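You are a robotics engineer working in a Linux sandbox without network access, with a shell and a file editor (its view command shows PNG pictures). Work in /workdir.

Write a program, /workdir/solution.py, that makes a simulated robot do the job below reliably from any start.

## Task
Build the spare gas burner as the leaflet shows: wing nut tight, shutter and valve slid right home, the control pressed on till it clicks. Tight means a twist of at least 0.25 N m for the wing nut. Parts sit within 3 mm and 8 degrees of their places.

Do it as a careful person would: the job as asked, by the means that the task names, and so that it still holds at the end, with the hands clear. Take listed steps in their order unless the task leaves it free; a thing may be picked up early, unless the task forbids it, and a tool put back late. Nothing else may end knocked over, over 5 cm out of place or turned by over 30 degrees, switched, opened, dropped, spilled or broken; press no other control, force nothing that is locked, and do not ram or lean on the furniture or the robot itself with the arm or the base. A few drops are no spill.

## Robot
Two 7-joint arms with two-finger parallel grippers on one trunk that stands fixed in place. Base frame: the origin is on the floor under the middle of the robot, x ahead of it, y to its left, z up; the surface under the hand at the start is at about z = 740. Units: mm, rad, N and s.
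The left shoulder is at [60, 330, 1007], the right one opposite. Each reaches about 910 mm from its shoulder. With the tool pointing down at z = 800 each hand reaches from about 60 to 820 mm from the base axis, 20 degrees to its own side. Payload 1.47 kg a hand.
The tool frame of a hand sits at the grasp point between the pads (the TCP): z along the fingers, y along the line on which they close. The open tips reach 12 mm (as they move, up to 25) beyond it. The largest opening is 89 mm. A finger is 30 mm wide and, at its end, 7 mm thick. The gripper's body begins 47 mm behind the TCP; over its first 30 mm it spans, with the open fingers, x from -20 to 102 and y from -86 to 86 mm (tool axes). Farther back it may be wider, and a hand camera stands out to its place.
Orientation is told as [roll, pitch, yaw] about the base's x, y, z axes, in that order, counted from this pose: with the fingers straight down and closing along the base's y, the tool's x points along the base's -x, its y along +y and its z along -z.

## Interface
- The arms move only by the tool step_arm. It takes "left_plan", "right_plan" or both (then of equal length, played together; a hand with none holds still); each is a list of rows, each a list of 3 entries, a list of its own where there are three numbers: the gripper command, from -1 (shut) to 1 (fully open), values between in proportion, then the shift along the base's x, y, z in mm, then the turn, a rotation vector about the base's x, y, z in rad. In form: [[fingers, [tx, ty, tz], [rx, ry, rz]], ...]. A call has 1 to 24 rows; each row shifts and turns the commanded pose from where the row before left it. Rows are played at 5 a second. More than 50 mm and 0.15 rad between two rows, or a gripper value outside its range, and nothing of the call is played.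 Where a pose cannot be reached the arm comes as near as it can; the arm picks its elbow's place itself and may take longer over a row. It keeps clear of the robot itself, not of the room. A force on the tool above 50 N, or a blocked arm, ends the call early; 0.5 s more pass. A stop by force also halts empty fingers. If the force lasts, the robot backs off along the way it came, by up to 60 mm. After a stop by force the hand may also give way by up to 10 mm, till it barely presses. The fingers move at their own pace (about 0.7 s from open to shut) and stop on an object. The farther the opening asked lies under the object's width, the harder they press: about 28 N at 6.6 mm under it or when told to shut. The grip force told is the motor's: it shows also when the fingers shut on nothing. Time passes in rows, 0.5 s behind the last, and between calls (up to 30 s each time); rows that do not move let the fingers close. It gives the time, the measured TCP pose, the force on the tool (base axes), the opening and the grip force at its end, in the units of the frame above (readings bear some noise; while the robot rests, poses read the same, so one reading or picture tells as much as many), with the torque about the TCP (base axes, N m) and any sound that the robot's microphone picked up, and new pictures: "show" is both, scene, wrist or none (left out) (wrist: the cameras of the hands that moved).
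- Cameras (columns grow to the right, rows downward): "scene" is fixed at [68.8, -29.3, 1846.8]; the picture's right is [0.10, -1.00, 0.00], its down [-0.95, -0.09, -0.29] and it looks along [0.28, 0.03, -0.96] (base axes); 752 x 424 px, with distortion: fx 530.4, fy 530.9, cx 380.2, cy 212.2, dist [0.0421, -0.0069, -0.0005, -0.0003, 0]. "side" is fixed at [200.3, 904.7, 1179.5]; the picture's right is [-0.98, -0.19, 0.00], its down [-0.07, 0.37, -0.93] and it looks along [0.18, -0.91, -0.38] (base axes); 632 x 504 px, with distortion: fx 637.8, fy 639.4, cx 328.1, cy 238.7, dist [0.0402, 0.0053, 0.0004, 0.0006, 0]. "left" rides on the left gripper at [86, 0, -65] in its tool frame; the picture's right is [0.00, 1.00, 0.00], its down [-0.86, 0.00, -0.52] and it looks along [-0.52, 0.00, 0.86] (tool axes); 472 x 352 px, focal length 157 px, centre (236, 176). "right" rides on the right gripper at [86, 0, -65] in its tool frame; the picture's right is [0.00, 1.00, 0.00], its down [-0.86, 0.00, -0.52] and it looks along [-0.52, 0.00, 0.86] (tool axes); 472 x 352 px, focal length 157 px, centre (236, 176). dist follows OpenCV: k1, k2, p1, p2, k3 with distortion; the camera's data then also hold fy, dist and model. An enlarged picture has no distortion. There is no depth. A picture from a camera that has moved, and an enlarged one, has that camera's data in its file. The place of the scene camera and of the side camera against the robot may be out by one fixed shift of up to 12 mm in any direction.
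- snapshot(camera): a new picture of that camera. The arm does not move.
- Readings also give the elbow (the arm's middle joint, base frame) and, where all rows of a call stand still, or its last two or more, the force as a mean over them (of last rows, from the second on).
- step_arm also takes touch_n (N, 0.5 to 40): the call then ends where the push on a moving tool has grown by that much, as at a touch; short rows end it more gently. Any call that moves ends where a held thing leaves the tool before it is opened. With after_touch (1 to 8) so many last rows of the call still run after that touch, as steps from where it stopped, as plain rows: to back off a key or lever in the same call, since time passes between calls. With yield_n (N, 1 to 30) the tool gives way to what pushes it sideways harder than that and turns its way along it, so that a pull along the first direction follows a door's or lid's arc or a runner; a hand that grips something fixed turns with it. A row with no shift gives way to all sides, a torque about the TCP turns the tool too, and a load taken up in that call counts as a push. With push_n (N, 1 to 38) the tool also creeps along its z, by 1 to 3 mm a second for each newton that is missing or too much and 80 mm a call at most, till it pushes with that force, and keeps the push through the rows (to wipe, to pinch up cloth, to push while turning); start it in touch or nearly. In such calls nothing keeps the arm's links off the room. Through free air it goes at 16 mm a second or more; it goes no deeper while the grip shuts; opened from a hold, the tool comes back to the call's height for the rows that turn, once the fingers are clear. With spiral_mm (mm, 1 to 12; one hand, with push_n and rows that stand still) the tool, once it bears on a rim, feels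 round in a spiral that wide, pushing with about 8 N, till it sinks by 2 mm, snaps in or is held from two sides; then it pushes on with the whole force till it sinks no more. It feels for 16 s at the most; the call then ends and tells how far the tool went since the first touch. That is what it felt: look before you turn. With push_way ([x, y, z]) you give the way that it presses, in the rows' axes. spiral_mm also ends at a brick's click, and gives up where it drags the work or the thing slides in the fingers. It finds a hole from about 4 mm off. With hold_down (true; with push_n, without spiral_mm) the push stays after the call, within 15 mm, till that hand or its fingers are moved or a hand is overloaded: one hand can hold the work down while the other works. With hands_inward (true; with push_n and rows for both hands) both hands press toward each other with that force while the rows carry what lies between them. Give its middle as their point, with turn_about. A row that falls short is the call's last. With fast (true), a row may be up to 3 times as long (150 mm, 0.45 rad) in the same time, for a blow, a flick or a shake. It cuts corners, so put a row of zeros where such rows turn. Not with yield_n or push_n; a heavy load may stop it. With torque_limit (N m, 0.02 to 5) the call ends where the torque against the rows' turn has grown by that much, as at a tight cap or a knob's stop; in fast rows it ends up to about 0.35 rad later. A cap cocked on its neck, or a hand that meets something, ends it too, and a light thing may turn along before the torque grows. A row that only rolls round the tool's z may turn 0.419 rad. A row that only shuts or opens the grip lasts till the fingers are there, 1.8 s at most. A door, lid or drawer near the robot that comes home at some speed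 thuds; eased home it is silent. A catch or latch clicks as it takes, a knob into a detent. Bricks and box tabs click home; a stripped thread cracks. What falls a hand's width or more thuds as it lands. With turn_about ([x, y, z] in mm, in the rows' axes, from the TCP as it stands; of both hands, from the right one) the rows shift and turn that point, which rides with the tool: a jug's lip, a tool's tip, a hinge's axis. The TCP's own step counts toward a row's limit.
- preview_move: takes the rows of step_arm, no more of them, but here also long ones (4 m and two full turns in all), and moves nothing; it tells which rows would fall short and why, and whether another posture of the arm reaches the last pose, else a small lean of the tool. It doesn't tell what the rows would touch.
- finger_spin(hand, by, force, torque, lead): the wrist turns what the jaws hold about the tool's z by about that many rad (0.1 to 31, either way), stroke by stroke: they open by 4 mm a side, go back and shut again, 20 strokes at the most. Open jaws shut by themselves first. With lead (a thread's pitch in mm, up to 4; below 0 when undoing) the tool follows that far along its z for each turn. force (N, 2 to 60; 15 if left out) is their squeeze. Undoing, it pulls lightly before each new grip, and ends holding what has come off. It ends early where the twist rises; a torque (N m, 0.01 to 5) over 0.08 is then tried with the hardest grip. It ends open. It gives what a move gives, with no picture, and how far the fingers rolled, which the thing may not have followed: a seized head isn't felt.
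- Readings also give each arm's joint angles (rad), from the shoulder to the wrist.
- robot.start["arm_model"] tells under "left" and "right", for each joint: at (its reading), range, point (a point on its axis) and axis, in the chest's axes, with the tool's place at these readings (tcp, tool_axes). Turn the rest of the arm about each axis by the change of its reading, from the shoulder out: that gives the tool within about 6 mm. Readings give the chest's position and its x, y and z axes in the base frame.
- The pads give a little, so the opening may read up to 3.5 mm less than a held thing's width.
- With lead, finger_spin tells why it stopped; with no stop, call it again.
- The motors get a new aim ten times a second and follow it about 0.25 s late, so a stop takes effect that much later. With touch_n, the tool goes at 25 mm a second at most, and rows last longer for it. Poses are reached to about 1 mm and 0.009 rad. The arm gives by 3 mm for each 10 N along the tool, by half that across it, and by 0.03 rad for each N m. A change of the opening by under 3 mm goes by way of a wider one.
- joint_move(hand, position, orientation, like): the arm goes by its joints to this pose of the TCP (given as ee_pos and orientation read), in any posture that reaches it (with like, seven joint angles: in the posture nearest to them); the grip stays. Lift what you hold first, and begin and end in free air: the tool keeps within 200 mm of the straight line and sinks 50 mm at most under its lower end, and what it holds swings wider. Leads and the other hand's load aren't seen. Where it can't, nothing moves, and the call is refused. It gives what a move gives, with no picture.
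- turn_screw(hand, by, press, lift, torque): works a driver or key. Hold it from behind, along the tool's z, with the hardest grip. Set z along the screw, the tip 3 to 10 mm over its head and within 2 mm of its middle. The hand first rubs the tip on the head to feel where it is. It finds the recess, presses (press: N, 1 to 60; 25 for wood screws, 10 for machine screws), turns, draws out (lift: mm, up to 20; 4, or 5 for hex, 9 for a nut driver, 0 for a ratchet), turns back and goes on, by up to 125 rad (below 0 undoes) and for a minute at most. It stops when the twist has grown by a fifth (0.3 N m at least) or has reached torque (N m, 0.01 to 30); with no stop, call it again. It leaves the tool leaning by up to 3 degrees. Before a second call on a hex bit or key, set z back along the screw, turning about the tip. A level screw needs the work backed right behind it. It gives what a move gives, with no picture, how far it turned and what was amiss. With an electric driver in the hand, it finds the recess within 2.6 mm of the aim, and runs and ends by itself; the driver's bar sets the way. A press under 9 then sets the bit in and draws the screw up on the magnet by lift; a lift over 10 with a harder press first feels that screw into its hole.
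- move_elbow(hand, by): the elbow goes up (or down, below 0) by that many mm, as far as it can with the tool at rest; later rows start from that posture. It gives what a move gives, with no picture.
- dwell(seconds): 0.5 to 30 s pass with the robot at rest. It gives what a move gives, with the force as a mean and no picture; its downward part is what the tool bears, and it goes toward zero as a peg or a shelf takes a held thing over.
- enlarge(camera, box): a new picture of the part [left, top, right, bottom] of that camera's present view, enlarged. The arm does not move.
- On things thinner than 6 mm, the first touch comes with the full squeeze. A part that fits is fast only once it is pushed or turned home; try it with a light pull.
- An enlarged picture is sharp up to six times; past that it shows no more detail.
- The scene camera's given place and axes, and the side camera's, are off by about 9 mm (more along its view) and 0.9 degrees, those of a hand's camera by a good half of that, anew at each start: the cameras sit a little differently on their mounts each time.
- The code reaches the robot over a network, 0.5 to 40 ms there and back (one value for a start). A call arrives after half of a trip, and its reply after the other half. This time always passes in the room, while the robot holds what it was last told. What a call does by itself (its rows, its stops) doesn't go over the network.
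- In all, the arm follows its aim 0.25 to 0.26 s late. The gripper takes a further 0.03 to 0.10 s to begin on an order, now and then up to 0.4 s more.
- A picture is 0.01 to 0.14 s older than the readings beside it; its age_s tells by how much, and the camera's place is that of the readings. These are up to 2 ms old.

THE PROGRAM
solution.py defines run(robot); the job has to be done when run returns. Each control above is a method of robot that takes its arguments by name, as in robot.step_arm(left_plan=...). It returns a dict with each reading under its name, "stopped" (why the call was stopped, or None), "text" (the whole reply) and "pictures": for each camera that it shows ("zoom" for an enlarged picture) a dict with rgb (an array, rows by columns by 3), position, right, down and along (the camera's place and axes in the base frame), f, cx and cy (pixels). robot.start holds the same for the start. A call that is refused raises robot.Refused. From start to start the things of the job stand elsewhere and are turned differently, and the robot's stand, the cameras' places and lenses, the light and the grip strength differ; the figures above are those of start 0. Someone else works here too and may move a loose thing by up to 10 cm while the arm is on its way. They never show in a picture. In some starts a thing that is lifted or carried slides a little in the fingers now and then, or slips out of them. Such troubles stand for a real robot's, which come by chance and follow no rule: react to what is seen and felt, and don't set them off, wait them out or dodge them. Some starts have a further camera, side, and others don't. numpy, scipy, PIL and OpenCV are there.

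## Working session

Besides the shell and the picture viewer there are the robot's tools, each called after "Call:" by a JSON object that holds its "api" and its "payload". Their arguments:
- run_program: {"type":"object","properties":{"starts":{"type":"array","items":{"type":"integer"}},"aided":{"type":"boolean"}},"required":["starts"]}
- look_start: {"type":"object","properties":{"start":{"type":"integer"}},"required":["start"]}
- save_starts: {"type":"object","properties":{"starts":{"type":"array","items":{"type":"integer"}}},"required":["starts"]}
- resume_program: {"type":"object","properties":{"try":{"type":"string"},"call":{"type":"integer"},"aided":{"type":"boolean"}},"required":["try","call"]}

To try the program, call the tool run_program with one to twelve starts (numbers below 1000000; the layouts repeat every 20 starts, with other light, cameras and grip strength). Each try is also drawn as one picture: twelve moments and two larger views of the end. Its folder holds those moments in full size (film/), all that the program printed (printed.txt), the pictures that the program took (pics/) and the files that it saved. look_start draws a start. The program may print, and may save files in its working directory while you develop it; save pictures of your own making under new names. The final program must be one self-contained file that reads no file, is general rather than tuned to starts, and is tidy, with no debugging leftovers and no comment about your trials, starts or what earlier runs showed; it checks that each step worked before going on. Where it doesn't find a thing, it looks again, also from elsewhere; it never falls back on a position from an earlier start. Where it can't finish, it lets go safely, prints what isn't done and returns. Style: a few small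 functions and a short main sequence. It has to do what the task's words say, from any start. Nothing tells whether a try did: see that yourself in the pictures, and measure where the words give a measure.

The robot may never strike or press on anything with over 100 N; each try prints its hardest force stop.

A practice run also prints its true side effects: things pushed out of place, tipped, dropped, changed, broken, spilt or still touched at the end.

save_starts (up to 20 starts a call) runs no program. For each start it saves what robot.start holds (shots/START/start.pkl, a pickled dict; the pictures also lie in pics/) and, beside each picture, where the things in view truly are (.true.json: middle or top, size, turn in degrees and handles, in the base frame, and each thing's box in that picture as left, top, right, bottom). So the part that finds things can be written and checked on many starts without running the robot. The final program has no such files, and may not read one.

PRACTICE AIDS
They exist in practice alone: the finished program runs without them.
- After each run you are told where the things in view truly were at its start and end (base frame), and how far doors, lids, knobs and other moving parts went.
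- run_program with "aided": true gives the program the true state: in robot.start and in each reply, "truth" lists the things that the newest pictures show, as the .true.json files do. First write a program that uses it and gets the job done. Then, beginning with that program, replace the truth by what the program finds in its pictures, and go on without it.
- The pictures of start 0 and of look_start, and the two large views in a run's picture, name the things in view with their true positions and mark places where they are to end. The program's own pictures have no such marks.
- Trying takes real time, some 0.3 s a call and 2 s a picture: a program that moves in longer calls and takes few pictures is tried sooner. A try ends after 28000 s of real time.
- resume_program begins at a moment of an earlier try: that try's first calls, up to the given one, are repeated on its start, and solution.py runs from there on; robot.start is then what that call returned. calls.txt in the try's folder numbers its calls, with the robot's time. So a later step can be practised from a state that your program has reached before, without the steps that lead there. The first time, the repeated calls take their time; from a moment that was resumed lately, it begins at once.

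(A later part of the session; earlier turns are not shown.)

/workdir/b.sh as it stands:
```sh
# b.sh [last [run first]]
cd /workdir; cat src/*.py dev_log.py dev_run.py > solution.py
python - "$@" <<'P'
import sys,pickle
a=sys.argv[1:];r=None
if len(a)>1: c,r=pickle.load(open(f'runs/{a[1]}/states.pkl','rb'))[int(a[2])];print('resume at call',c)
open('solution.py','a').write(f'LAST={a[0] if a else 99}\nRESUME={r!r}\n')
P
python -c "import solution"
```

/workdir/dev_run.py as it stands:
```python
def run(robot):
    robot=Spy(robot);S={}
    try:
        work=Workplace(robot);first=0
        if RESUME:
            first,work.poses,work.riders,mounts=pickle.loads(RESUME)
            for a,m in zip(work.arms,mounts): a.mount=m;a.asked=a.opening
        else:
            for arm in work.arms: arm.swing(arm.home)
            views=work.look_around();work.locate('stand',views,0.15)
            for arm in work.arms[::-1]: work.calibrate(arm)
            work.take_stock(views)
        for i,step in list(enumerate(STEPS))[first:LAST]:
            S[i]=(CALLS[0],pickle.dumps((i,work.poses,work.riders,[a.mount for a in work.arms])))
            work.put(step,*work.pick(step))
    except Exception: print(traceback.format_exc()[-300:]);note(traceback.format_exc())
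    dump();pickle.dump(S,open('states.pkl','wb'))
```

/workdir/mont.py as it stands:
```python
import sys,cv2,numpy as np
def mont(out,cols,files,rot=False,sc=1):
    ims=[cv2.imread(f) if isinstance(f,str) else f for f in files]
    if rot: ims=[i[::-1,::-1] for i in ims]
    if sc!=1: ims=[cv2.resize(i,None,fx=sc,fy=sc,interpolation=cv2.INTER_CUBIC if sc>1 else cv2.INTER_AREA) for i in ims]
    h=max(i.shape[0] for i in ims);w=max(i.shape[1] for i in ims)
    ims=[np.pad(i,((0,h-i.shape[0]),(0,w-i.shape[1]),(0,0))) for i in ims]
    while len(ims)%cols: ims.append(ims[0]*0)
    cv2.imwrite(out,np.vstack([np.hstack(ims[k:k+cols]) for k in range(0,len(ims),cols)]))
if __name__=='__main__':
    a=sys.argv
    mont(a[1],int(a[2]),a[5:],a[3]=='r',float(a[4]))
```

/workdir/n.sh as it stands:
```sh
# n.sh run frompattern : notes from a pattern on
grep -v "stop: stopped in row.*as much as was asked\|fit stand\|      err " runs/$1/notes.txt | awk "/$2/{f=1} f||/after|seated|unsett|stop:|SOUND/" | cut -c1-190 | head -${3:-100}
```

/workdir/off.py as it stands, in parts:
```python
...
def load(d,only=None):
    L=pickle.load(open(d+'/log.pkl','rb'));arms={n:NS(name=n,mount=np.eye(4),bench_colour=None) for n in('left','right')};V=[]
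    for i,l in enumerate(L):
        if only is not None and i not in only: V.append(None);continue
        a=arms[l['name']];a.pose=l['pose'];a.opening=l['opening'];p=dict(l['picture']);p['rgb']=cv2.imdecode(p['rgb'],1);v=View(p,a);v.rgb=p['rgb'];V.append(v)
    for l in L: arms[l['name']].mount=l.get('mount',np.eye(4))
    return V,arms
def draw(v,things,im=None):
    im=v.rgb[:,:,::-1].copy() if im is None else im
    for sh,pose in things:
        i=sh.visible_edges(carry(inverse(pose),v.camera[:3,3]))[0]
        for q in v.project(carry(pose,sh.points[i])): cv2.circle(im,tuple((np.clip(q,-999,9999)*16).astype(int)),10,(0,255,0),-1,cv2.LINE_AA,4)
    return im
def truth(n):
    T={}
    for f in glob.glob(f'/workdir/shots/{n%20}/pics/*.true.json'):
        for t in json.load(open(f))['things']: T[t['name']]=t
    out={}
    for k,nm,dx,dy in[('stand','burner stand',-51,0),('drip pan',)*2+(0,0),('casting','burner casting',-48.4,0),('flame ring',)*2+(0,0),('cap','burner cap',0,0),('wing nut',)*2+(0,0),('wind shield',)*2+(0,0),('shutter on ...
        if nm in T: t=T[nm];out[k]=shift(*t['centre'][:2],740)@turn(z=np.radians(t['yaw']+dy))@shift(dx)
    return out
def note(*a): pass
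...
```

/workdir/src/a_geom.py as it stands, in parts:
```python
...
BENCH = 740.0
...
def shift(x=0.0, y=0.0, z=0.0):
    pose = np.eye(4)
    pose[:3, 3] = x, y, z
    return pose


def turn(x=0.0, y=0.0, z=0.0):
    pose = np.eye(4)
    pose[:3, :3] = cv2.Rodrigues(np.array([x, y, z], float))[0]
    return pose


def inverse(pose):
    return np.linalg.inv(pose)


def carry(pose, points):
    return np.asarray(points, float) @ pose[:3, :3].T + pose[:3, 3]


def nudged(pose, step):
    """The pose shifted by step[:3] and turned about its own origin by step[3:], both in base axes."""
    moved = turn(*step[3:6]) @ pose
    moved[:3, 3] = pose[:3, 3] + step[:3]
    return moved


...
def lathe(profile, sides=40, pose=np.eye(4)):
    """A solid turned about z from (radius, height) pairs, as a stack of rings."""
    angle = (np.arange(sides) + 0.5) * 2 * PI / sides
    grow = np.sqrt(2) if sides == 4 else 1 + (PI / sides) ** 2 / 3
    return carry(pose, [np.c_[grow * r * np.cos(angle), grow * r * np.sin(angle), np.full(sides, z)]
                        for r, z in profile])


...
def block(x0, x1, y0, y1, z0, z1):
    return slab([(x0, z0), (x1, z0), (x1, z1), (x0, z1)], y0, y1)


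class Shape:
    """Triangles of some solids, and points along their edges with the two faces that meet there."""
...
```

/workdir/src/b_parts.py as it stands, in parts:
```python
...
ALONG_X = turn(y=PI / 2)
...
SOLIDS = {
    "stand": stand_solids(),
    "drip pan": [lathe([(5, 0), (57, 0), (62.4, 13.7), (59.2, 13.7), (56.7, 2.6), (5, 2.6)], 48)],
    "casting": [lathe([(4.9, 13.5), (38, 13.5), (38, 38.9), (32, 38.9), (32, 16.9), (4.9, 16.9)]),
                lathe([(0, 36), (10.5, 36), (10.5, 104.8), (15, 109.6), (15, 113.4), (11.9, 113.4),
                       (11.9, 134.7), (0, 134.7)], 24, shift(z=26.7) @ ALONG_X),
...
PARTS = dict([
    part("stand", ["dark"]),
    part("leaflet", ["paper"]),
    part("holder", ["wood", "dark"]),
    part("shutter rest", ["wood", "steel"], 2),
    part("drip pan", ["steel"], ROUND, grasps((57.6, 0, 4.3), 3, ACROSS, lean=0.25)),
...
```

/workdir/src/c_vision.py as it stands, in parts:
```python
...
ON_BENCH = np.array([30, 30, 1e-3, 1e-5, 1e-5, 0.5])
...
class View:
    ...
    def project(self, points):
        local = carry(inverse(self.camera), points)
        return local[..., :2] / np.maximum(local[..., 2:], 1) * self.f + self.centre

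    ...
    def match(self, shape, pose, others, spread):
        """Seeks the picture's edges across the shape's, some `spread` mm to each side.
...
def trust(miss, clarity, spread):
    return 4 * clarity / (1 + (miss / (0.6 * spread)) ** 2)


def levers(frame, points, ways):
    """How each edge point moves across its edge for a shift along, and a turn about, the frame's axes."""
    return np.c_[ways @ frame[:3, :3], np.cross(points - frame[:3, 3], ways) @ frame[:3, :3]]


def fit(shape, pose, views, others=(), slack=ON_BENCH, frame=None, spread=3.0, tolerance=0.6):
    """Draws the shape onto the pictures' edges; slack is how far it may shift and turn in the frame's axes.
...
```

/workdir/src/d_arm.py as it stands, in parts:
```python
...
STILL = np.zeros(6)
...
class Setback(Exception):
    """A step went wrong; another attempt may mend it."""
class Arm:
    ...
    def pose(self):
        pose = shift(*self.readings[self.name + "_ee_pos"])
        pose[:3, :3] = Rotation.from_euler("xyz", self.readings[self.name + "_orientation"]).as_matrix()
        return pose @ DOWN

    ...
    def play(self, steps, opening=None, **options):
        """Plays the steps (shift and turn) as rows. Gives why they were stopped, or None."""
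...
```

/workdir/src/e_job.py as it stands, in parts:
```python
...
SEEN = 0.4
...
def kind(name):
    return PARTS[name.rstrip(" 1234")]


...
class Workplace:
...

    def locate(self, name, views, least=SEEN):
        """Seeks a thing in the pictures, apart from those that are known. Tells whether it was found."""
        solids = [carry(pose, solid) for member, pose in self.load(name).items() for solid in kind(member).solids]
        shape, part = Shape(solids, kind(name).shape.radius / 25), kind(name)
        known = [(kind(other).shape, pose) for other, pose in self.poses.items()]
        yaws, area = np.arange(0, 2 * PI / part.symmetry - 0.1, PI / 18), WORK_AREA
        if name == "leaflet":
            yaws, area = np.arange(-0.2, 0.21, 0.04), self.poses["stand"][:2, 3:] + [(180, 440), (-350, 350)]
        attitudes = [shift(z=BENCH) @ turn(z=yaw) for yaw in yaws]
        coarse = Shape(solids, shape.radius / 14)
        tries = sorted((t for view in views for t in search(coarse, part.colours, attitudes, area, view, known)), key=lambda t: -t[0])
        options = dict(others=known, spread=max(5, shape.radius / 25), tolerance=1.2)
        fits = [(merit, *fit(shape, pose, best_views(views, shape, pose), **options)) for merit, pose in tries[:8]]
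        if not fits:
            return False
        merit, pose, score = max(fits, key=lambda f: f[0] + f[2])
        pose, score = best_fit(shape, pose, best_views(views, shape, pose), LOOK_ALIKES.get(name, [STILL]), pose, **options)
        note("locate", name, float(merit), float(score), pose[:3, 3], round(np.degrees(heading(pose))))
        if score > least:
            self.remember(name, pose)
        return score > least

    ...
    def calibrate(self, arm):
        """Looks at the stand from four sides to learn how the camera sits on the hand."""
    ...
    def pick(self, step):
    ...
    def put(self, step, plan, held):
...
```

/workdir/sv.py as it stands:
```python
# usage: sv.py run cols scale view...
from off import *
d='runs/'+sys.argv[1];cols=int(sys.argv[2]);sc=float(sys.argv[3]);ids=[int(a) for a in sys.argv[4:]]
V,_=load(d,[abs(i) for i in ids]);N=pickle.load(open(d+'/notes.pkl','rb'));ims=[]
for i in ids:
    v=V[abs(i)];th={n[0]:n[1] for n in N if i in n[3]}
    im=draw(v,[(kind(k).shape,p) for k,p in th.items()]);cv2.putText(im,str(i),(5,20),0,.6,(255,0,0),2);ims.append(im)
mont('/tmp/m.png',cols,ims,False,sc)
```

```bash
cd /workdir && sed -n '5,60p' runs/015_start0/notes.txt | cut -c1-150 | grep -v "^ \|^<"; tail -8 runs/015_start0/calls.txt
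```

```text
90 mount left [-0.3 -2.1 9.2 | -0.7 -0.1 0.3]
90   fit stand [2, 5, 1, 4] 0.74 [493.1 118.5 740.0] moved [-0.4 0.0 0.0 | -0.0 0.0 0.0]
90 locate leaflet 0.48 0.77 [655.5 -30.5 740.0] -2
90 locate wind shield 0.93 0.58 [461.2 399.8 740.0] 169
90 locate holder 0.72 0.39 [275.8 331.8 740.0] 174
90 locate casting 0.86 0.77 [296.7 150.9 740.0] -90
90 locate drip pan 0.96 0.75 [330.5 -416.3 740.0] 6
90 locate flame ring 0.98 0.85 [520.0 -183.5 740.0] 1
90 locate cap 0.85 0.89 [515.0 -307.5 740.0] -2
90 locate shutter rest 0.77 0.61 [304.6 -46.3 740.0] 73
90 locate valve 0.81 0.63 [309.7 -123.7 740.0] -60
90 locate control 0.94 0.67 [262.4 -293.6 740.0] -21
90 locate wing nut 0.82 0.50 [373.6 -118.6 740.0] 168
90 plan drip pan right 0.28 3 0.00
97   fit drip pan [14] 0.92 [331.5 -416.8 740.0] moved [1.0 -0.4 0.0 | -0.0 0.0 0.0]
102       err 4 [0.5 0.2 0.2 | 0.1 -0.2 0.3]
104       err 1 [-0.5 0.6 0.2 | 0.0 -0.1 0.2]
105 grip 5.10 [0.4 1.1 -0.4]
106   fit drip pan [15] 0.85 [329.5 -417.2 742.4] moved [-1.7 0.3 3.0 | -1.2 -0.8 -0.0]
110 carried 5.10 [0.2 -0.1 -0.9]
111   fit drip pan [16] 0.83 [492.2 119.0 870.9] moved [-0.5 1.2 -0.4 | -0.0 0.0 -0.0]
112   fit stand [17] 0.63 [493.4 118.7 740.0] moved [0.3 0.2 -0.0 | 0.0 0.0 0.0]
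114       err 2 [-0.6 0.3 -0.1 | 0.1 -0.0 -0.1]
114       err 0 [-0.6 0.3 0.0 | 0.1 -0.0 -0.1]
116    stop: stopped in row 4 (right hand): the force on the tool changed by as much as was asked; the commanded pose now l
116 after [-1.4 0.3 -0.9 | 0.0 0.4 0.2] [0.0 0.6 0.0] True
117   fit drip pan [18] 0.87 [494.5 118.3 781.1] moved [-0.2 -0.0 0.3 | 0.2 0.0 0.0]
120   fit stand [19] 0.61 [493.4 118.8 740.0] moved [0.1 0.1 -0.0 | -0.0 0.0 0.0]
121   fit drip pan [20] 0.94 [494.5 118.3 780.5] moved [0.0 -0.0 -0.7 | -0.2 0.4 0.0]
121 seated drip pan [0.3 1.2 0.5 | -0.1 -0.0 -0.2]
121 plan casting right 0.18 21 0.00
125   fit casting [21] 0.90 [297.3 150.8 740.0] moved [0.5 -0.1 0.0 | 0.0 0.0 -0.0]
127       err 1 [0.1 -0.4 -0.1 | 0.0 0.2 0.2]
131       err 3 [0.1 -0.1 0.5 | 0.0 0.2 0.2]
132 grip 20.90 [0.3 -1.1 -0.1]
133   fit casting [22] 0.85 [296.9 150.8 740.3] moved [-0.7 -0.0 0.6 | 0.1 0.3 -0.2]
135    stop: stopped in row 5 (right hand): the held thing left the tool; the commanded pose is now the measured one
135 Traceback (most recent call last):

128 188.7 s step_arm
129 189.4 s step_arm
130 190.2 s step_arm
131 190.9 s step_arm
132 191.9 s step_arm
133 191.9 s enlarge
134 193.5 s step_arm
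135 195.4 s step_arm
```

```bash
cd /workdir && python - <<'E'
p='/workdir/src/e_job.py';s=open(p).read()
s=s.replace("least=SEEN","least=0.33")
s+='''
    def mount(self, step):
        for attempt in range(4):
            try:
                return self.put(step, *self.pick(step))
            except Setback as trouble:
                note("SETBACK", trouble)
                for arm in self.arms:
                    if arm.pose[2, 3] < BENCH + 260:
                        arm.play([STILL], arm.opening + 14)
        raise Setback(f"the {step.name} could not be put in")
'''
open(p,'w').write(s)
E
sed -i 's/work.put(step,\*work.pick(step))/work.mount(step)/' dev_run.py; sed -i 's/SOUND/SOUND|SETB/' n.sh; sh b.sh 99 015_start0 1
```

```text
resume at call 121
```

Call:
{"api": "resume_program", "payload": {"try": "015_start0", "call": 121}}

```text
start 0: the program ran to its end; ended at 912 s after 583 calls; force stops 0; side effects: none; picture: runs/016_start0/film.png
truly, at the start (base frame, mm): burner stand middle [488.0, 68.0, 798.0], turned -97.0 degrees; drip pan middle [333.0, -416.0, 747.0], turned 153.0 degrees; burner casting middle [298.0, 102.0, 760.0], turned -90.0 degrees; flame ring middle [521.0, -183.0, 749.0], turned 145.0 degrees; burner cap middle [516.0, -307.0, 747.0], turned -3.0 degrees; wind shield middle [462.0, 398.0, 770.0], turned 168.0 degrees; gas valve middle [311.0, -124.0, 769.0], turned -59.0 degrees; air shutter middle [307.0, -47.0, 761.0], turned -16.0 degrees; pot support middle [312.0, 394.0, 793.0], turned 174.0 degrees; pot support middle [307.0, 350.0, 793.0], turned 174.0 degrees; pot support middle [302.0, 306.0, 793.0], turned 174.0 degrees; pot support middle [297.0, 262.0, 793.0], turned 174.0 degrees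; wing nut middle [375.0, -119.0, 749.0], turned -12.0 degrees; gas control middle [265.0, -294.0, 749.0], turned 161.0 degrees; shutter rest middle [307.0, -47.0, 745.0], turned -106.0 degrees; support holder middle [296.0, 329.0, 760.0], turned -96.0 degrees
truly, at the end (base frame, mm): burner stand middle [488.0, 68.0, 798.0], turned -97.0 degrees; drip pan middle [495.0, 118.0, 787.0], turned -102.0 degrees; burner casting middle [488.0, 71.0, 803.0], turned -97.0 degrees; flame ring middle [494.0, 119.0, 824.0], turned -148.0 degrees; burner cap middle [494.0, 119.0, 840.0], turned 38.0 degrees; wind shield middle [494.0, 118.0, 810.0], turned -97.0 degrees; gas valve middle [476.0, -30.0, 809.0], turned -97.0 degrees; air shutter middle [479.0, -4.0, 808.0], turned 111.0 degrees; pot support middle [547.0, 52.0, 827.0], turned -52.0 degrees; pot support middle [561.0, 171.0, 827.0], turned 38.0 degrees; pot support middle [442.0, 185.0, 827.0], turned 128.0 degrees; pot support middle [427.0, 67.0, 827.0], turned -142.0 degrees; wing nut middle [494.0, 119.0, 856.0], turned -135.0 degrees; gas control middle [476.0, -31.0, 836.0], turned -125.0 degrees; shutter rest middle [306.0, -47.0, 745.0], turned -106.0 degrees; support holder middle [292.0, 329.0, 760.0], turned -96.0 degrees
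calls 583 real 696 cpu 43
```

```bash
cd /workdir && sh n.sh 016_start0 "plan wing" 70
```

```text
17    stop: stopped in row 5 (right hand): the held thing left the tool; the commanded pose is now the measured one
17 SETBACK the right arm was stopped on its way
102       unsettled [-0.0 0.7 -1.2 | 0.4 -0.4 -0.1]
104 after [0.5 -0.6 0.0 | 0.0 -0.2 -0.3] [0.4 -0.5 -4.7] True
109 seated casting [-0.7 -0.3 0.1 | -0.2 0.1 0.3]
130 after [0.1 -0.2 -0.8 | 0.2 -0.2 0.3] [-0.1 0.8 -1.9] True
135 seated flame ring [-0.6 0.2 0.3 | -0.3 0.1 -0.3]
147    SOUND ['heard: thud']
148    stop: stopped in row 3 (right hand): the held thing left the tool; the commanded pose is now the measured one
148 SETBACK the right arm was stopped on its way
171 after [0.4 -0.0 -0.4 | 0.4 -0.2 0.2] [-0.1 0.2 -2.8] True
176 seated cap [-0.2 -0.3 -0.3 | -0.4 -0.6 -0.2]
176 plan wing nut left 0.04 16.20 0.00
184   fit wing nut [32] 0.80 [374.6 -118.8 740.0] moved [0.7 -0.4 0.0 | 0.0 0.0 0.2]
189 grip 16.90 [-0.4 0.2 -0.4]
190   fit wing nut [33] 0.92 [375.3 -119.1 741.0] moved [0.2 -0.0 1.2 | 0.0 -0.4 -0.1]
194 carried 16.90 [0.7 0.8 -1.1]
195   fit wing nut [34] 0.85 [492.6 119.3 870.4] moved [-0.6 -0.1 -0.5 | 0.3 0.4 5.7]
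200 after [-0.2 -0.3 -0.3 | -0.2 0.1 0.3] [0.2 -0.2 1.0] True
201   fit wing nut [36] 0.83 [493.3 118.7 854.3] moved [-0.3 -0.1 0.0 | -0.4 0.8 0.3]
202 stroke 1.30 [494.5 118.7 881.4] 1.30 [1.9 0.9 3.9] [0.09, -0.06, 0.01] 16.90
203   fit wing nut [37] 0.85 [493.5 118.3 854.2] moved [-0.6 -1.0 0.1 | -0.8 0.1 0.3]
206   fit wing nut [38] 0.84 [493.2 118.5 854.0] moved [-0.2 0.2 -0.2 | 0.9 -0.6 -0.0]
211 stroke 3.14 [494.3 118.7 880.9] 3.14 [1.8 -0.9 3.5] [0.05, 0.0, 0.04] 16.40
212   fit wing nut [39] 0.83 [493.4 118.4 853.3] moved [-1.3 -0.2 -0.1 | 0.6 0.6 0.1]
215   fit wing nut [40] 0.85 [493.6 118.0 853.7] moved [0.2 -0.4 0.4 | 0.0 -0.7 0.0]
219 stroke 3.14 [494.1 118.8 880.9] 3.14 [1.9 0.0 4.3] [0.02, 0.02, 0.04] 16.80
220   fit wing nut [41] 0.85 [493.9 118.4 852.7] moved [-0.6 -0.7 -0.2 | 0.1 0.4 0.3]
223   fit wing nut [42] 0.83 [493.7 118.6 853.5] moved [-0.2 0.2 0.8 | -0.1 -0.4 0.0]
229 stroke 3.14 [494.4 118.4 880.8] 3.14 [-1.0 3.2 3.2] [0.02, 0.0, 0.04] 16.70
230   fit wing nut [43] 0.86 [493.3 118.6 852.7] moved [-1.2 0.3 -0.2 | -0.2 0.1 0.2]
233   fit wing nut [44] 0.85 [494.3 118.4 853.0] moved [1.0 -0.2 0.3 | -0.4 -0.3 0.2]
236 stroke 3.14 [494.6 118.9 881.2] 3.15 [2.8 -2.3 1.7] [0.0, -0.02, 0.07] 16.80
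237   fit wing nut [45] 0.82 [493.4 118.5 851.9] moved [-0.5 -0.4 -0.6 | -0.2 0.2 0.2]
240   fit wing nut [46] 0.84 [493.9 118.5 851.6] moved [0.5 0.0 -0.4 | 0.9 -0.2 0.3]
245 stroke 3.14 [494.9 118.6 878.1] 3.14 [3.0 0.4 2.7] [-0.06, -0.13, 0.03] 16.60
246   fit wing nut [47] 0.84 [493.4 118.8 851.0] moved [-0.8 0.3 0.2 | 1.0 0.7 1.8]
249   fit wing nut [48] 0.88 [493.4 117.6 851.5] moved [-0.1 -1.2 0.5 | 0.2 -0.5 0.4]
252 stroke 3.14 [494.7 118.8 879.3] 3.14 [2.9 0.7 2.8] [0.05, -0.08, 0.03] 16.70
253   fit wing nut [49] 0.85 [493.4 118.6 850.5] moved [-1.5 -0.7 -0.6 | 0.5 0.8 0.5]
256   fit wing nut [50] 0.84 [493.2 118.6 850.4] moved [-0.2 0.0 -0.1 | 0.7 -0.1 0.1]
259 stroke 3.14 [494.8 118.6 877.9] 3.14 [1.6 0.8 3.0] [0.05, -0.07, 0.04] 17.00
260   fit wing nut [51] 0.86 [493.8 118.7 849.5] moved [-1.1 0.2 -0.3 | 1.2 0.4 1.5]
263   fit wing nut [52] 0.88 [493.5 118.3 850.0] moved [-0.3 -0.4 0.5 | -0.6 0.4 -0.1]
268 stroke 3.14 [495.0 118.6 876.7] 3.15 [2.8 0.2 2.1] [0.04, -0.08, -0.01] 16.40
269   fit wing nut [53] 0.84 [494.0 118.7 848.7] moved [-0.8 0.0 -0.5 | -0.1 0.5 1.4]
272   fit wing nut [54] 0.83 [493.2 118.6 849.2] moved [-0.7 -0.1 0.5 | 0.6 0.1 -0.3]
276 stroke 3.14 [495.2 118.7 877.2] 3.15 [3.1 0.1 2.1] [0.04, -0.02, 0.01] 16.60
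277   fit wing nut [55] 0.83 [494.1 118.5 848.1] moved [-1.1 -0.1 -0.7 | 1.0 0.6 0.6]
280   fit wing nut [56] 0.87 [493.1 117.9 848.5] moved [-1.0 -0.6 0.4 | -0.3 0.2 0.0]
286 stroke 3.14 [495.3 118.9 876.2] 3.14 [2.1 0.2 1.6] [0.13, -0.03, 0.01] 16.50
287   fit wing nut [57] 0.85 [494.1 118.6 847.2] moved [-1.1 -0.9 -0.5 | 0.3 0.4 0.6]
290   fit wing nut [58] 0.86 [493.3 118.0 848.5] moved [-0.8 -0.6 1.3 | -0.4 0.0 0.0]
294 stroke 3.14 [494.4 118.8 875.4] 3.14 [0.3 1.1 2.8] [0.0, 0.01, -0.01] 16.80
295   fit wing nut [59] 0.86 [494.0 118.4 846.9] moved [-1.0 -1.0 -1.0 | -0.2 0.3 0.1]
298   fit wing nut [60] 0.84 [494.0 118.1 847.5] moved [0.0 -0.3 0.6 | 0.2 -0.0 -0.1]
304    stop: stopped in row 11 (left hand): the torque grew by the amount asked; the commanded pose is now the measured one
304 stroke 3.14 [494.2 118.6 874.7] 2.73 [-0.3 -1.0 0.9] [-0.02, 0.0, -0.09] 16.40
305   fit wing nut [61] 0.88 [494.1 118.8 846.5] moved [0.7 0.1 -0.2 | 0.7 0.2 5.7]
309   fit wing nut [63] 0.83 [490.9 117.1 850.1] moved [-3.2 -1.8 3.6 | -1.8 1.6 -0.7]
309 seated wing nut [1.6 -1.8 -3.9 | -0.9 -1.9 -38.2]
309 plan wind shield left 0.09 3 0.00
313   fit wind shield [64] 0.59 [460.3 398.1 740.0] moved [-1.2 -2.3 0.0 | -0.0 0.0 -2.4]
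319 grip 4.90 [1.0 0.3 -0.5]
320   fit wind shield [65] 0.92 [460.2 398.8 741.5] moved [-0.0 0.7 1.7 | -0.3 0.1 -0.4]
324 carried 4.90 [-0.1 0.1 -3.0]
325   fit wind shield [66] 0.82 [491.6 120.7 833.6] moved [-1.7 0.7 -1.5 | 0.8 1.1 -0.0]
330 after [-0.3 0.6 -1.8 | 0.0 -0.1 -0.1] [0.5 0.7 -2.4] True
331   fit wind shield [68] 0.80 [493.5 117.6 781.4] moved [-0.0 0.3 -0.4 | 0.0 0.1 3.0]
334 after [0.4 0.2 -1.8 | 0.1 0.2 -0.3] [0.0 -0.2 -2.3] True
```

```bash
cd /workdir && sh n.sh 016_start0 "plan shutter" 400 | awk '$1>334' | grep -v "fit pot\|carried\|grip" | cut -c1-130 | head -75
```

```text
340 after [-0.3 -0.3 -1.0 | -0.2 -0.2 0.0] [-0.1 0.1 -1.7] True
345 seated wind shield [0.2 0.1 1.2 | -0.2 -0.1 -0.2]
345 plan shutter right 0.34 32 0.00
352   fit shutter [73] 0.86 [305.8 -47.2 761.5] moved [1.1 -0.3 0.0 | -0.0 0.0 0.5]
360   fit shutter [74] 0.93 [305.3 -46.7 762.6] moved [-0.6 -0.1 0.5 | -0.5 0.2 0.1]
365   fit shutter [75] 0.88 [475.5 -30.3 823.5] moved [0.1 0.5 0.5 | -0.2 0.0 -0.1]
369 after [-0.5 -0.5 0.1 | 0.3 0.1 -0.0] [-0.8 -0.8 0.1] True
370   fit shutter [77] 0.87 [478.9 -3.0 809.5] moved [0.2 -0.1 -0.1 | -0.5 0.1 0.4]
374   fit shutter [79] 0.85 [478.6 -1.4 811.3] moved [-0.3 1.6 1.9 | 3.3 -0.4 -0.5]
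374 seated shutter [-2.0 0.3 1.6 | 0.2 2.6 -0.1]
374 plan valve left 0.59 23.20 0.00
382   fit valve [80] 0.82 [310.9 -124.0 740.0] moved [1.3 -0.2 0.0 | -0.0 -0.0 0.3]
389   fit valve [81] 0.80 [311.0 -124.9 740.8] moved [-0.2 -0.3 0.2 | -0.2 -0.3 -0.4]
394   fit valve [82] 0.74 [470.1 -49.2 799.9] moved [-0.9 1.4 -1.3 | 1.6 0.7 1.1]
399 after [0.7 0.5 0.0 | -0.2 0.1 -0.1] [1.0 0.3 -1.3] True
400   fit valve [84] 0.77 [471.6 -54.4 780.8] moved [0.0 -2.0 0.8 | -2.5 -0.3 -0.4]
406       unsettled [-0.2 -0.3 -0.7 | 0.4 -0.0 -0.2]
407 after [3.0 23.8 -0.7 | 0.7 0.1 -0.3] [-0.9 -0.9 0.9] True
408   fit valve [85] 0.71 [472.0 -54.5 780.4] moved [0.0 -0.5 -0.3 | -0.9 0.5 0.5]
410 after [1.6 13.8 -0.9 | -0.2 -0.0 -0.0] [-1.1 1.4 1.1] True
411   fit valve [86] 0.73 [473.2 -44.5 781.0] moved [-0.2 -0.6 0.1 | -0.2 -0.1 -0.5]
417       unsettled [0.7 1.1 -0.5 | 0.2 -0.3 0.2]
418 after [1.5 11.8 -0.4 | 0.7 -0.4 0.4] [-0.8 0.7 -0.3] True
419   fit valve [87] 0.73 [473.5 -40.0 780.5] moved [-0.0 1.9 0.1 | 2.4 0.1 0.3]
425       unsettled [-0.5 0.3 -0.7 | -0.2 -0.0 0.1]
426 after [1.9 12.0 -0.2 | -0.0 -0.0 0.1] [-0.7 1.2 0.8] True
427   fit valve [88] 0.75 [472.9 -43.1 780.5] moved [-0.1 -1.1 0.3 | -1.8 0.0 -0.2]
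429 after [0.3 1.7 -0.9 | 0.5 -0.0 0.0] [-1.4 0.3 -1.4] True
430   fit valve [89] 0.71 [474.7 -32.3 780.8] moved [0.1 -0.5 -0.1 | -0.1 0.0 0.1]
434   fit valve [91] 0.80 [475.3 -32.9 780.7] moved [0.6 -0.5 -0.1 | -0.7 0.1 -1.4]
434 seated valve [2.8 0.9 0.7 | 0.0 -1.2 -1.2]
434 plan control right 0.01 31.20 0.00
441   fit control [92] 0.96 [263.4 -293.9 740.0] moved [1.0 -0.4 0.0 | 0.0 0.0 -0.0]
449   fit control [93] 0.87 [264.3 -293.9 741.5] moved [1.0 0.5 1.3 | 0.6 0.6 0.0]
454   fit control [94] 0.88 [473.5 -30.2 853.1] moved [-0.2 0.0 -0.9 | 0.1 -0.4 -0.0]
457    SOUND ['heard: snap']
457 after [-1.0 -0.5 0.5 | -0.2 0.2 0.1] [-5.1 -3.8 14.8] False
458   fit control [96] 0.92 [475.3 -30.2 828.2] moved [-0.6 -0.9 0.6 | -2.1 0.7 0.0]
462   fit control [98] 0.95 [474.9 -31.0 827.4] moved [-0.4 -0.8 -0.8 | 2.2 0.3 -0.0]
462 seated control [1.1 0.4 -0.6 | -0.8 0.3 -0.1]
462 plan pot support 1 left 0.56 63.50 0.30
485 after [0.0 0.6 -2.6 | -0.3 -0.6 0.3] [-1.2 0.0 -0.1] True
490 seated pot support 1 [-4.5 2.7 1.7 | 2.3 1.7 -0.7]
490 plan pot support 2 left 0.38 11.80 0.00
504    stop: stopped in row 2 (left hand): the held thing left the tool; the commanded pose is now the measured one
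504 SETBACK the left arm was stopped on its way
505 plan pot support 2 left 0.38 11.80 0.00
528 after [0.4 0.5 -2.2 | -0.0 -0.3 0.1] [-0.6 -0.1 -0.9] True
533 seated pot support 2 [0.8 -3.0 3.0 | -0.5 1.1 0.0]
533 plan pot support 3 left 0.01 11.80 0.00
551 after [-0.6 0.6 -2.2 | -0.2 0.1 0.0] [-0.6 0.8 1.2] True
556 seated pot support 3 [0.7 0.6 2.7 | -0.9 1.2 -0.1]
556 plan pot support 4 left 0.08 11.80 0.00
578 after [-0.6 0.5 -2.9 | 0.2 0.0 0.0] [0.9 -0.7 1.2] True
583 seated pot support 4 [-3.2 2.3 2.7 | -0.1 0.4 0.0]
```

```bash
cd /workdir && grep "fit pot" runs/016_start0/notes.txt | cut -c1-110 | head -6; python sv.py 016_start0 3 0.9 63 79 -79 84 -86 91 99 104 119
```

```text
469   fit pot support 1 [99] 0.91 [283.8 397.2 746.2] moved [0.8 -0.3 0.0 | -0.0 -0.0 -0.3]
476   fit pot support 1 [100] 0.94 [283.8 397.6 747.9] moved [0.1 -0.3 0.8 | 1.2 -0.3 0.5]
481   fit pot support 1 [101] 0.79 [560.6 31.1 822.3] moved [-1.6 0.5 -2.2 | 0.4 0.5 -0.2]
486   fit pot support 1 [103] 0.77 [562.5 30.9 782.4] moved [0.5 1.0 -0.2 | 0.6 -0.5 -0.1]
490   fit pot support 1 [105] 0.71 [564.9 34.3 781.7] moved [2.4 3.5 -0.8 | 0.4 -2.6 -0.4]
494   fit pot support 2 [106] 0.88 [277.9 352.3 746.2] moved [-0.3 -1.5 0.0 | -0.0 -0.0 0.0]
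```

View /tmp/m.png

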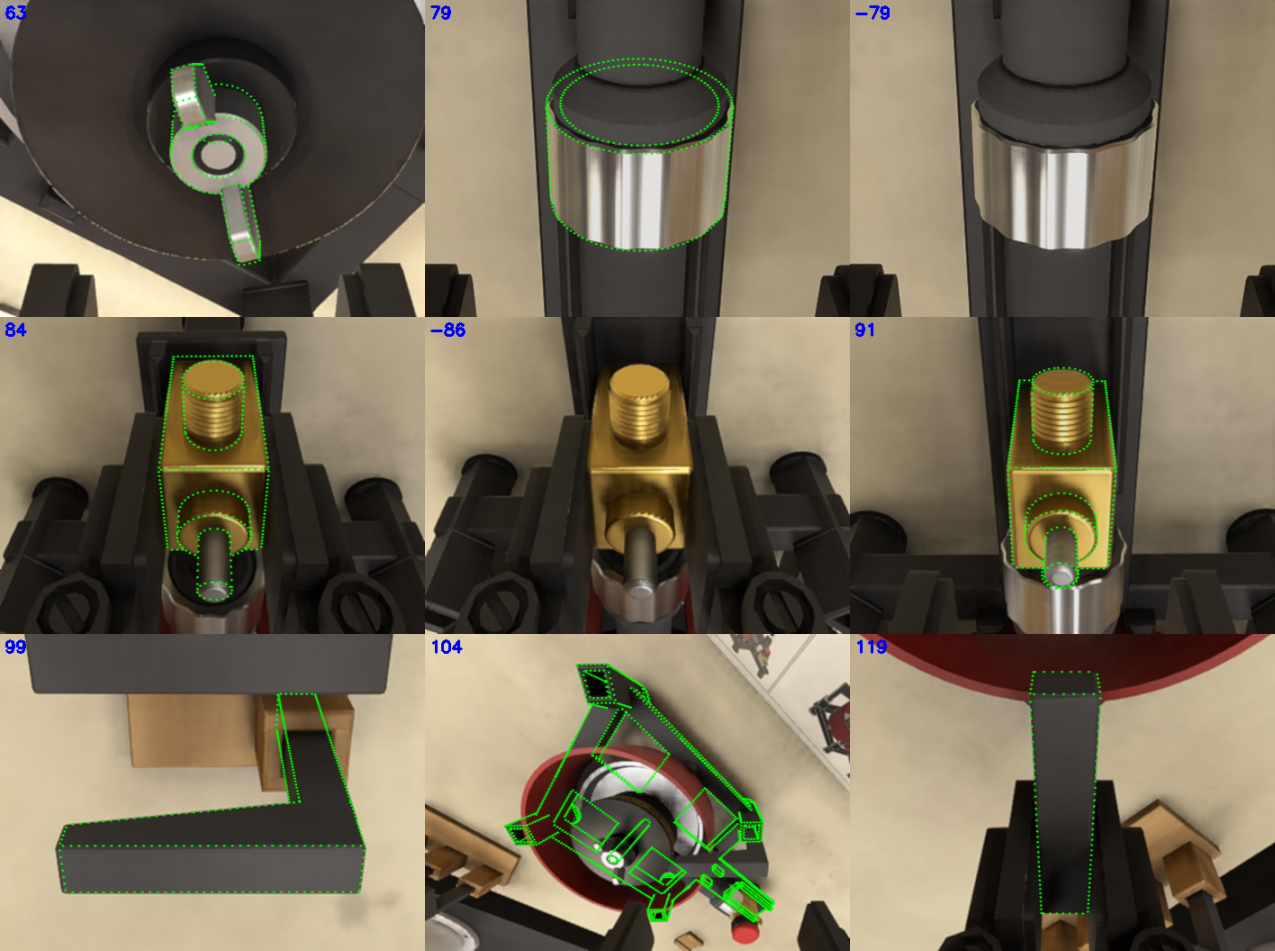

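```bash
cd /workdir && cat > refine.py <<'E'
from off import *
def refine(make,p0,groups,spacing=1.0,iters=(2.5,2,1.5,1,.8,.6,.6),prior=1.5):
    """groups: list of [pose,views,slack,others]"""
    names=list(p0);p=np.array([p0[k] for k in names],float);p00=p.copy()
    for sp in iters:
        mk=lambda q:Shape(make(NS(**dict(zip(names,q)))),spacing);sh=mk(p);n=len(p)
        D=[]
        for k in range(n):
            e=mk(p+.01*np.eye(n)[k]).edges[sh.edge_of];D.append((e[:,0]+(e[:,1]-e[:,0])*sh.share[:,None]-sh.points)/.01)
        D=np.array(D);from scipy.spatial import cKDTree;tree=cKDTree(sh.points)
        N=n+6*len(groups);A=np.zeros((N,N));b=np.zeros(N);A[:n,:n]=np.eye(n)/prior**2;b[:n]=-(p-p00)/prior**2;sc=[]
        for g,(pose,views,slack,oth) in enumerate(groups):
            P,W,M,C=map(np.concatenate,zip(*[v.match(sh,pose,oth,sp) for v in views]))
            idx=tree.query(carry(inverse(pose),P))[1];J=np.zeros((len(P),N));J[:,:n]=np.einsum('kij,ij->ik',D[:,idx],W@pose[:3,:3])
            s=slice(n+6*g,n+6*g+6);J[:,s]=levers(shift(*pose[:3,3]),P,W);w=trust(M,C,sp)
            A+=(J.T*w)@J;b+=(J.T*w)@M;A[s,s]+=np.diag(slack**-2.);sc.append(np.mean((C>0)&(abs(M)<.6)))
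        x=np.linalg.solve(A,b);p+=x[:n]
        for g in range(len(groups)): groups[g][0]=nudged(groups[g][0],x[n+6*g:n+6*g+6])
    sd=np.sqrt(np.diag(np.linalg.inv(A)))
    print(' '.join(f'{k}={v:.2f}({s:.2f})' for k,v,s in zip(names,p,sd)),np.round(sc,2));return mk(p)
E
cat > t_a.py <<'E'
from refine import *
def mk(q):
    S=[block(q.x0,q.x1,-q.w,q.w,0,q.t)]
    for y in(-66,-22,22,66):
        S+=[lathe([(q.ri,q.t),(q.ro,q.t),(q.ro,q.h),(q.ri,q.h)],4,shift(0,y))]
        S+=[carry(shift(q.sx,y,q.sz)@turn(y=q.tilt/50),s) for s in SOLIDS['pot support']]
    return S
G=[]
for n in(26,28,39):
    V,_=load(f'runs/014_start{n}',range(14));tr=truth(n);[calibrate(V[i].arm,V[i:i+4],PARTS['stand'].shape,tr['stand']) for i in(10,)]
    G.append([tr['full holder'],V[:3],ON_BENCH,[]])
sh=refine(mk,dict(x0=-55,x1=15,w=85,t=6,ri=7,ro=11,h=40,sx=0,sz=6.2,tilt=-1.5),G,1.5,(4,4,3,3,2,2,1.5,1,1),4)
ims=[]
for p,V,_,_ in G:
  for v in V[1:]:
    c=v.project(carry(p,sh.middle)).astype(int);ims.append(np.pad(draw(v,[(sh,p)]),((200,200),(200,200),(0,0)))[c[1]+100:c[1]+300,c[0]+110:c[0]+290])
mont('/tmp/m.png',3,ims,False,2)
E
python t_a.py
```

```text
x0=-53.15(0.03) x1=16.63(0.03) w=84.78(0.02) t=9.88(0.04) ri=6.87(0.03) ro=12.33(0.01) h=40.77(0.05) sx=0.62(0.04) sz=8.46(0.02) tilt=-1.36(0.03) [0.56 0.49 0.53]
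```

View /tmp/m.png

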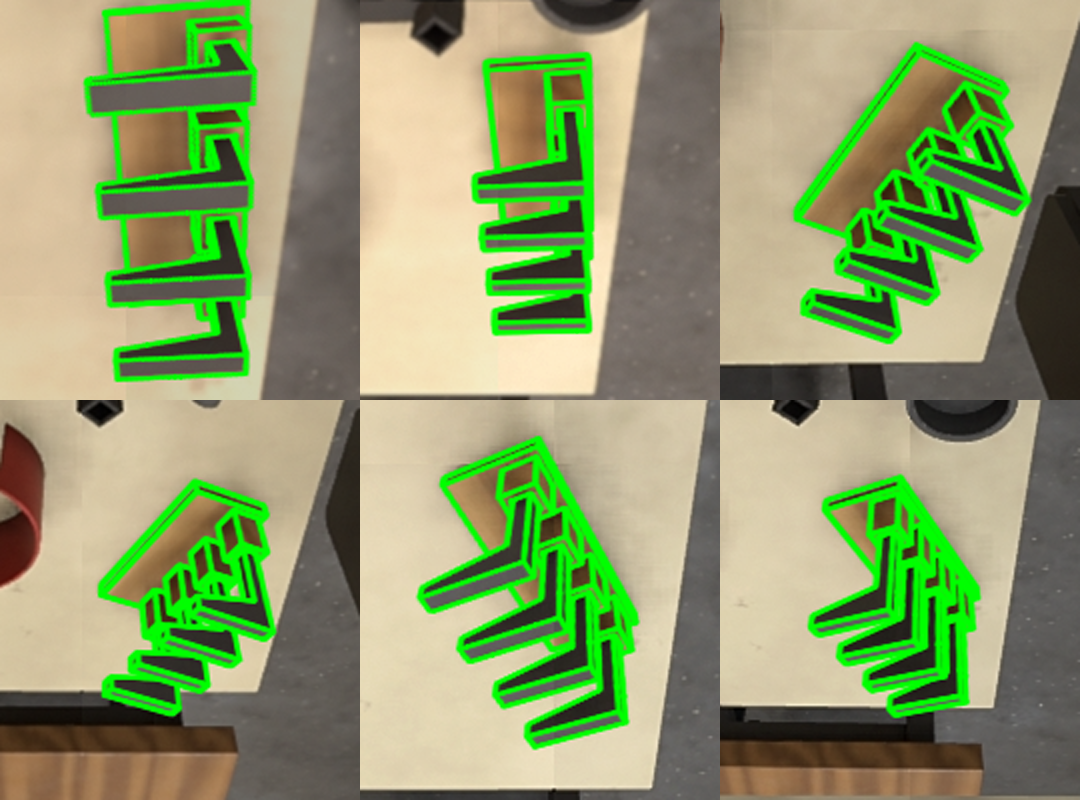

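```bash
cd /workdir && cat > t_a.py <<'E'
from refine import *
T={}
for f in glob.glob(f'/workdir/shots/0/pics/*.true.json'):
    for t in json.load(open(f))['things']: T[t['name']]=t
print({k:(t['size'],t['foot_top_z'][0],t['tilt']) for k,t in T.items()})
d='runs/016_start0';V,_=load(d);N=pickle.load(open(d+'/notes.pkl','rb'))
P=lambda i:[n for n in N if i in n[3]][-1][1]
FREE=np.array([1,1,.3,.01,.01,.02])
def G(ids): return [[P(i),[V[i]],ON_BENCH if k==0 else FREE,[]] for k,i in enumerate(ids)]
def valve(q): return [block(-q.a,q.a,-q.b,q.b,0,q.h),lathe([(0,q.h),(q.r1,q.h),(q.r1,q.h1),(q.r2,q.h1),(q.r2,q.h2-1),(q.r2-1,q.h2),(0,q.h2)],20),
  lathe([(0, -31), (2.9, -31), (4.9, -29.2), (4.9, -q.a), (0, -q.a)], 16, shift(z=29.9) @ ALONG_X),lathe([(0,q.a),(q.r3,q.a),(q.r3,q.l),(0,q.l)],16,shift(z=29.9)@ALONG_X)]
refine(valve,dict(a=14.8,b=11.6,h=41.6,r1=8,h1=47.7,r2=3.4,h2=58.8,r3=6.6,l=29.5),G([80,81,82,91]))
refine(lambda q:[lathe([(q.ri,0),(q.r,0),(q.r,q.h),(q.rb,q.h1),(q.rb,q.h2),(q.ri,q.h2)])],dict(ri=4.9,r=41.2,h=3,h1=3.9,rb=13.6,h2=12.9),G([i for n in N if n[0]=='cap' and len(n[3])==1 for i in n[3]][:4]))
for k in ('drip pan','casting','flame ring','cap','wing nut','wind shield','shutter','valve','control','pot support 1'):
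    n=[n for n in N if n[0]==k and len(n[3])==1]
    if len(n)<2: continue
    a,b=n[0],n[1];sh=kind(k).shape
    print(k,[fit(sh,b[1],vs,slack=np.array([9,9,9,1e-4,1e-4,.1]),spread=2)[0][:3,3].round(1) for vs in([V[a[3][0]]],[V[b[3][0]]],[V[a[3][0]],V[b[3][0]]])])
E
python t_a.py
```

```text
{'burner stand': ([289.0, 187.0, 116.0], 740.0, 0), 'drip pan': ([124.0, 124.0, 14.0], 740.0, 0), 'burner casting': ([173.0, 76.0, 41.0], 740.0, 0), 'flame ring': ([80.0, 80.0, 17.0], 740.0, 0), 'burner cap': ([82.0, 82.0, 14.0], 740.0, 0), 'wind shield': ([150.0, 150.0, 60.0], 740.0, 0), 'gas valve': ([61.0, 24.0, 59.0], 740.0, 0), 'air shutter': ([33.0, 33.0, 20.0], 745.0, 90), 'pot support': ([64.0, 12.0, 92.0], 746.0, 2), 'wing nut': ([39.0, 17.0, 19.0], 740.0, 0), 'gas control': ([32.0, 32.0, 18.0], 740.0, 0), 'shutter rest': ([40.0, 40.0, 10.0], 740.0, 0), 'support holder': ([170.0, 70.0, 40.0], 740.0, 0)}
a=14.57(0.08) b=11.79(0.03) h=41.58(0.14) r1=7.58(0.05) h1=48.30(0.16) r2=3.38(0.04) h2=60.61(0.16) r3=6.72(0.05) l=29.22(0.14) [0.81 0.83 0.78 0.81]
ri=4.94(0.05) r=42.22(0.05) h=0.48(0.14) h1=11.18(0.13) rb=14.19(0.04) h2=11.35(0.13) [0.9  0.9  0.86 0.9 ]
casting [array([297.3, 150.5, 739.7]), array([297.3, 150.8, 740.1]), array([297.3, 150.7, 740. ])]
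flame ring [array([ 520.2, -182.9,  740.6]), array([ 520.5, -182.1,  740.8]), array([ 520.3, -182.7,  740.6])]
cap [array([ 515.2, -306.8,  740.8]), array([ 515.2, -306.5,  741.2]), array([ 515.3, -306.6,  741.1])]
wing nut [array([ 375.1, -118.9,  740.8]), array([ 375.7, -119.2,  741.4]), array([ 375.1, -119. ,  740.8])]
wind shield [array([460.4, 398.4, 741.1]), array([460.2, 398.8, 741.5]), array([460.3, 398.5, 741.3])]
shutter [array([305.9, -46.4, 763.1]), array([305.3, -46.6, 762.7]), array([305.5, -46.6, 762.7])]
valve [array([ 311.2, -124.3,  740.4]), array([ 311. , -124.9,  740.8]), array([ 311.1, -124.6,  740.7])]
control [array([ 263.6, -293.7,  740.6]), array([ 264.3, -293.9,  741.6]), array([ 263.9, -293.7,  741.3])]
pot support 1 [array([284.3, 397.5, 748.8]), array([283.9, 397.5, 747.9]), array([284. , 398. , 747.7])]
```

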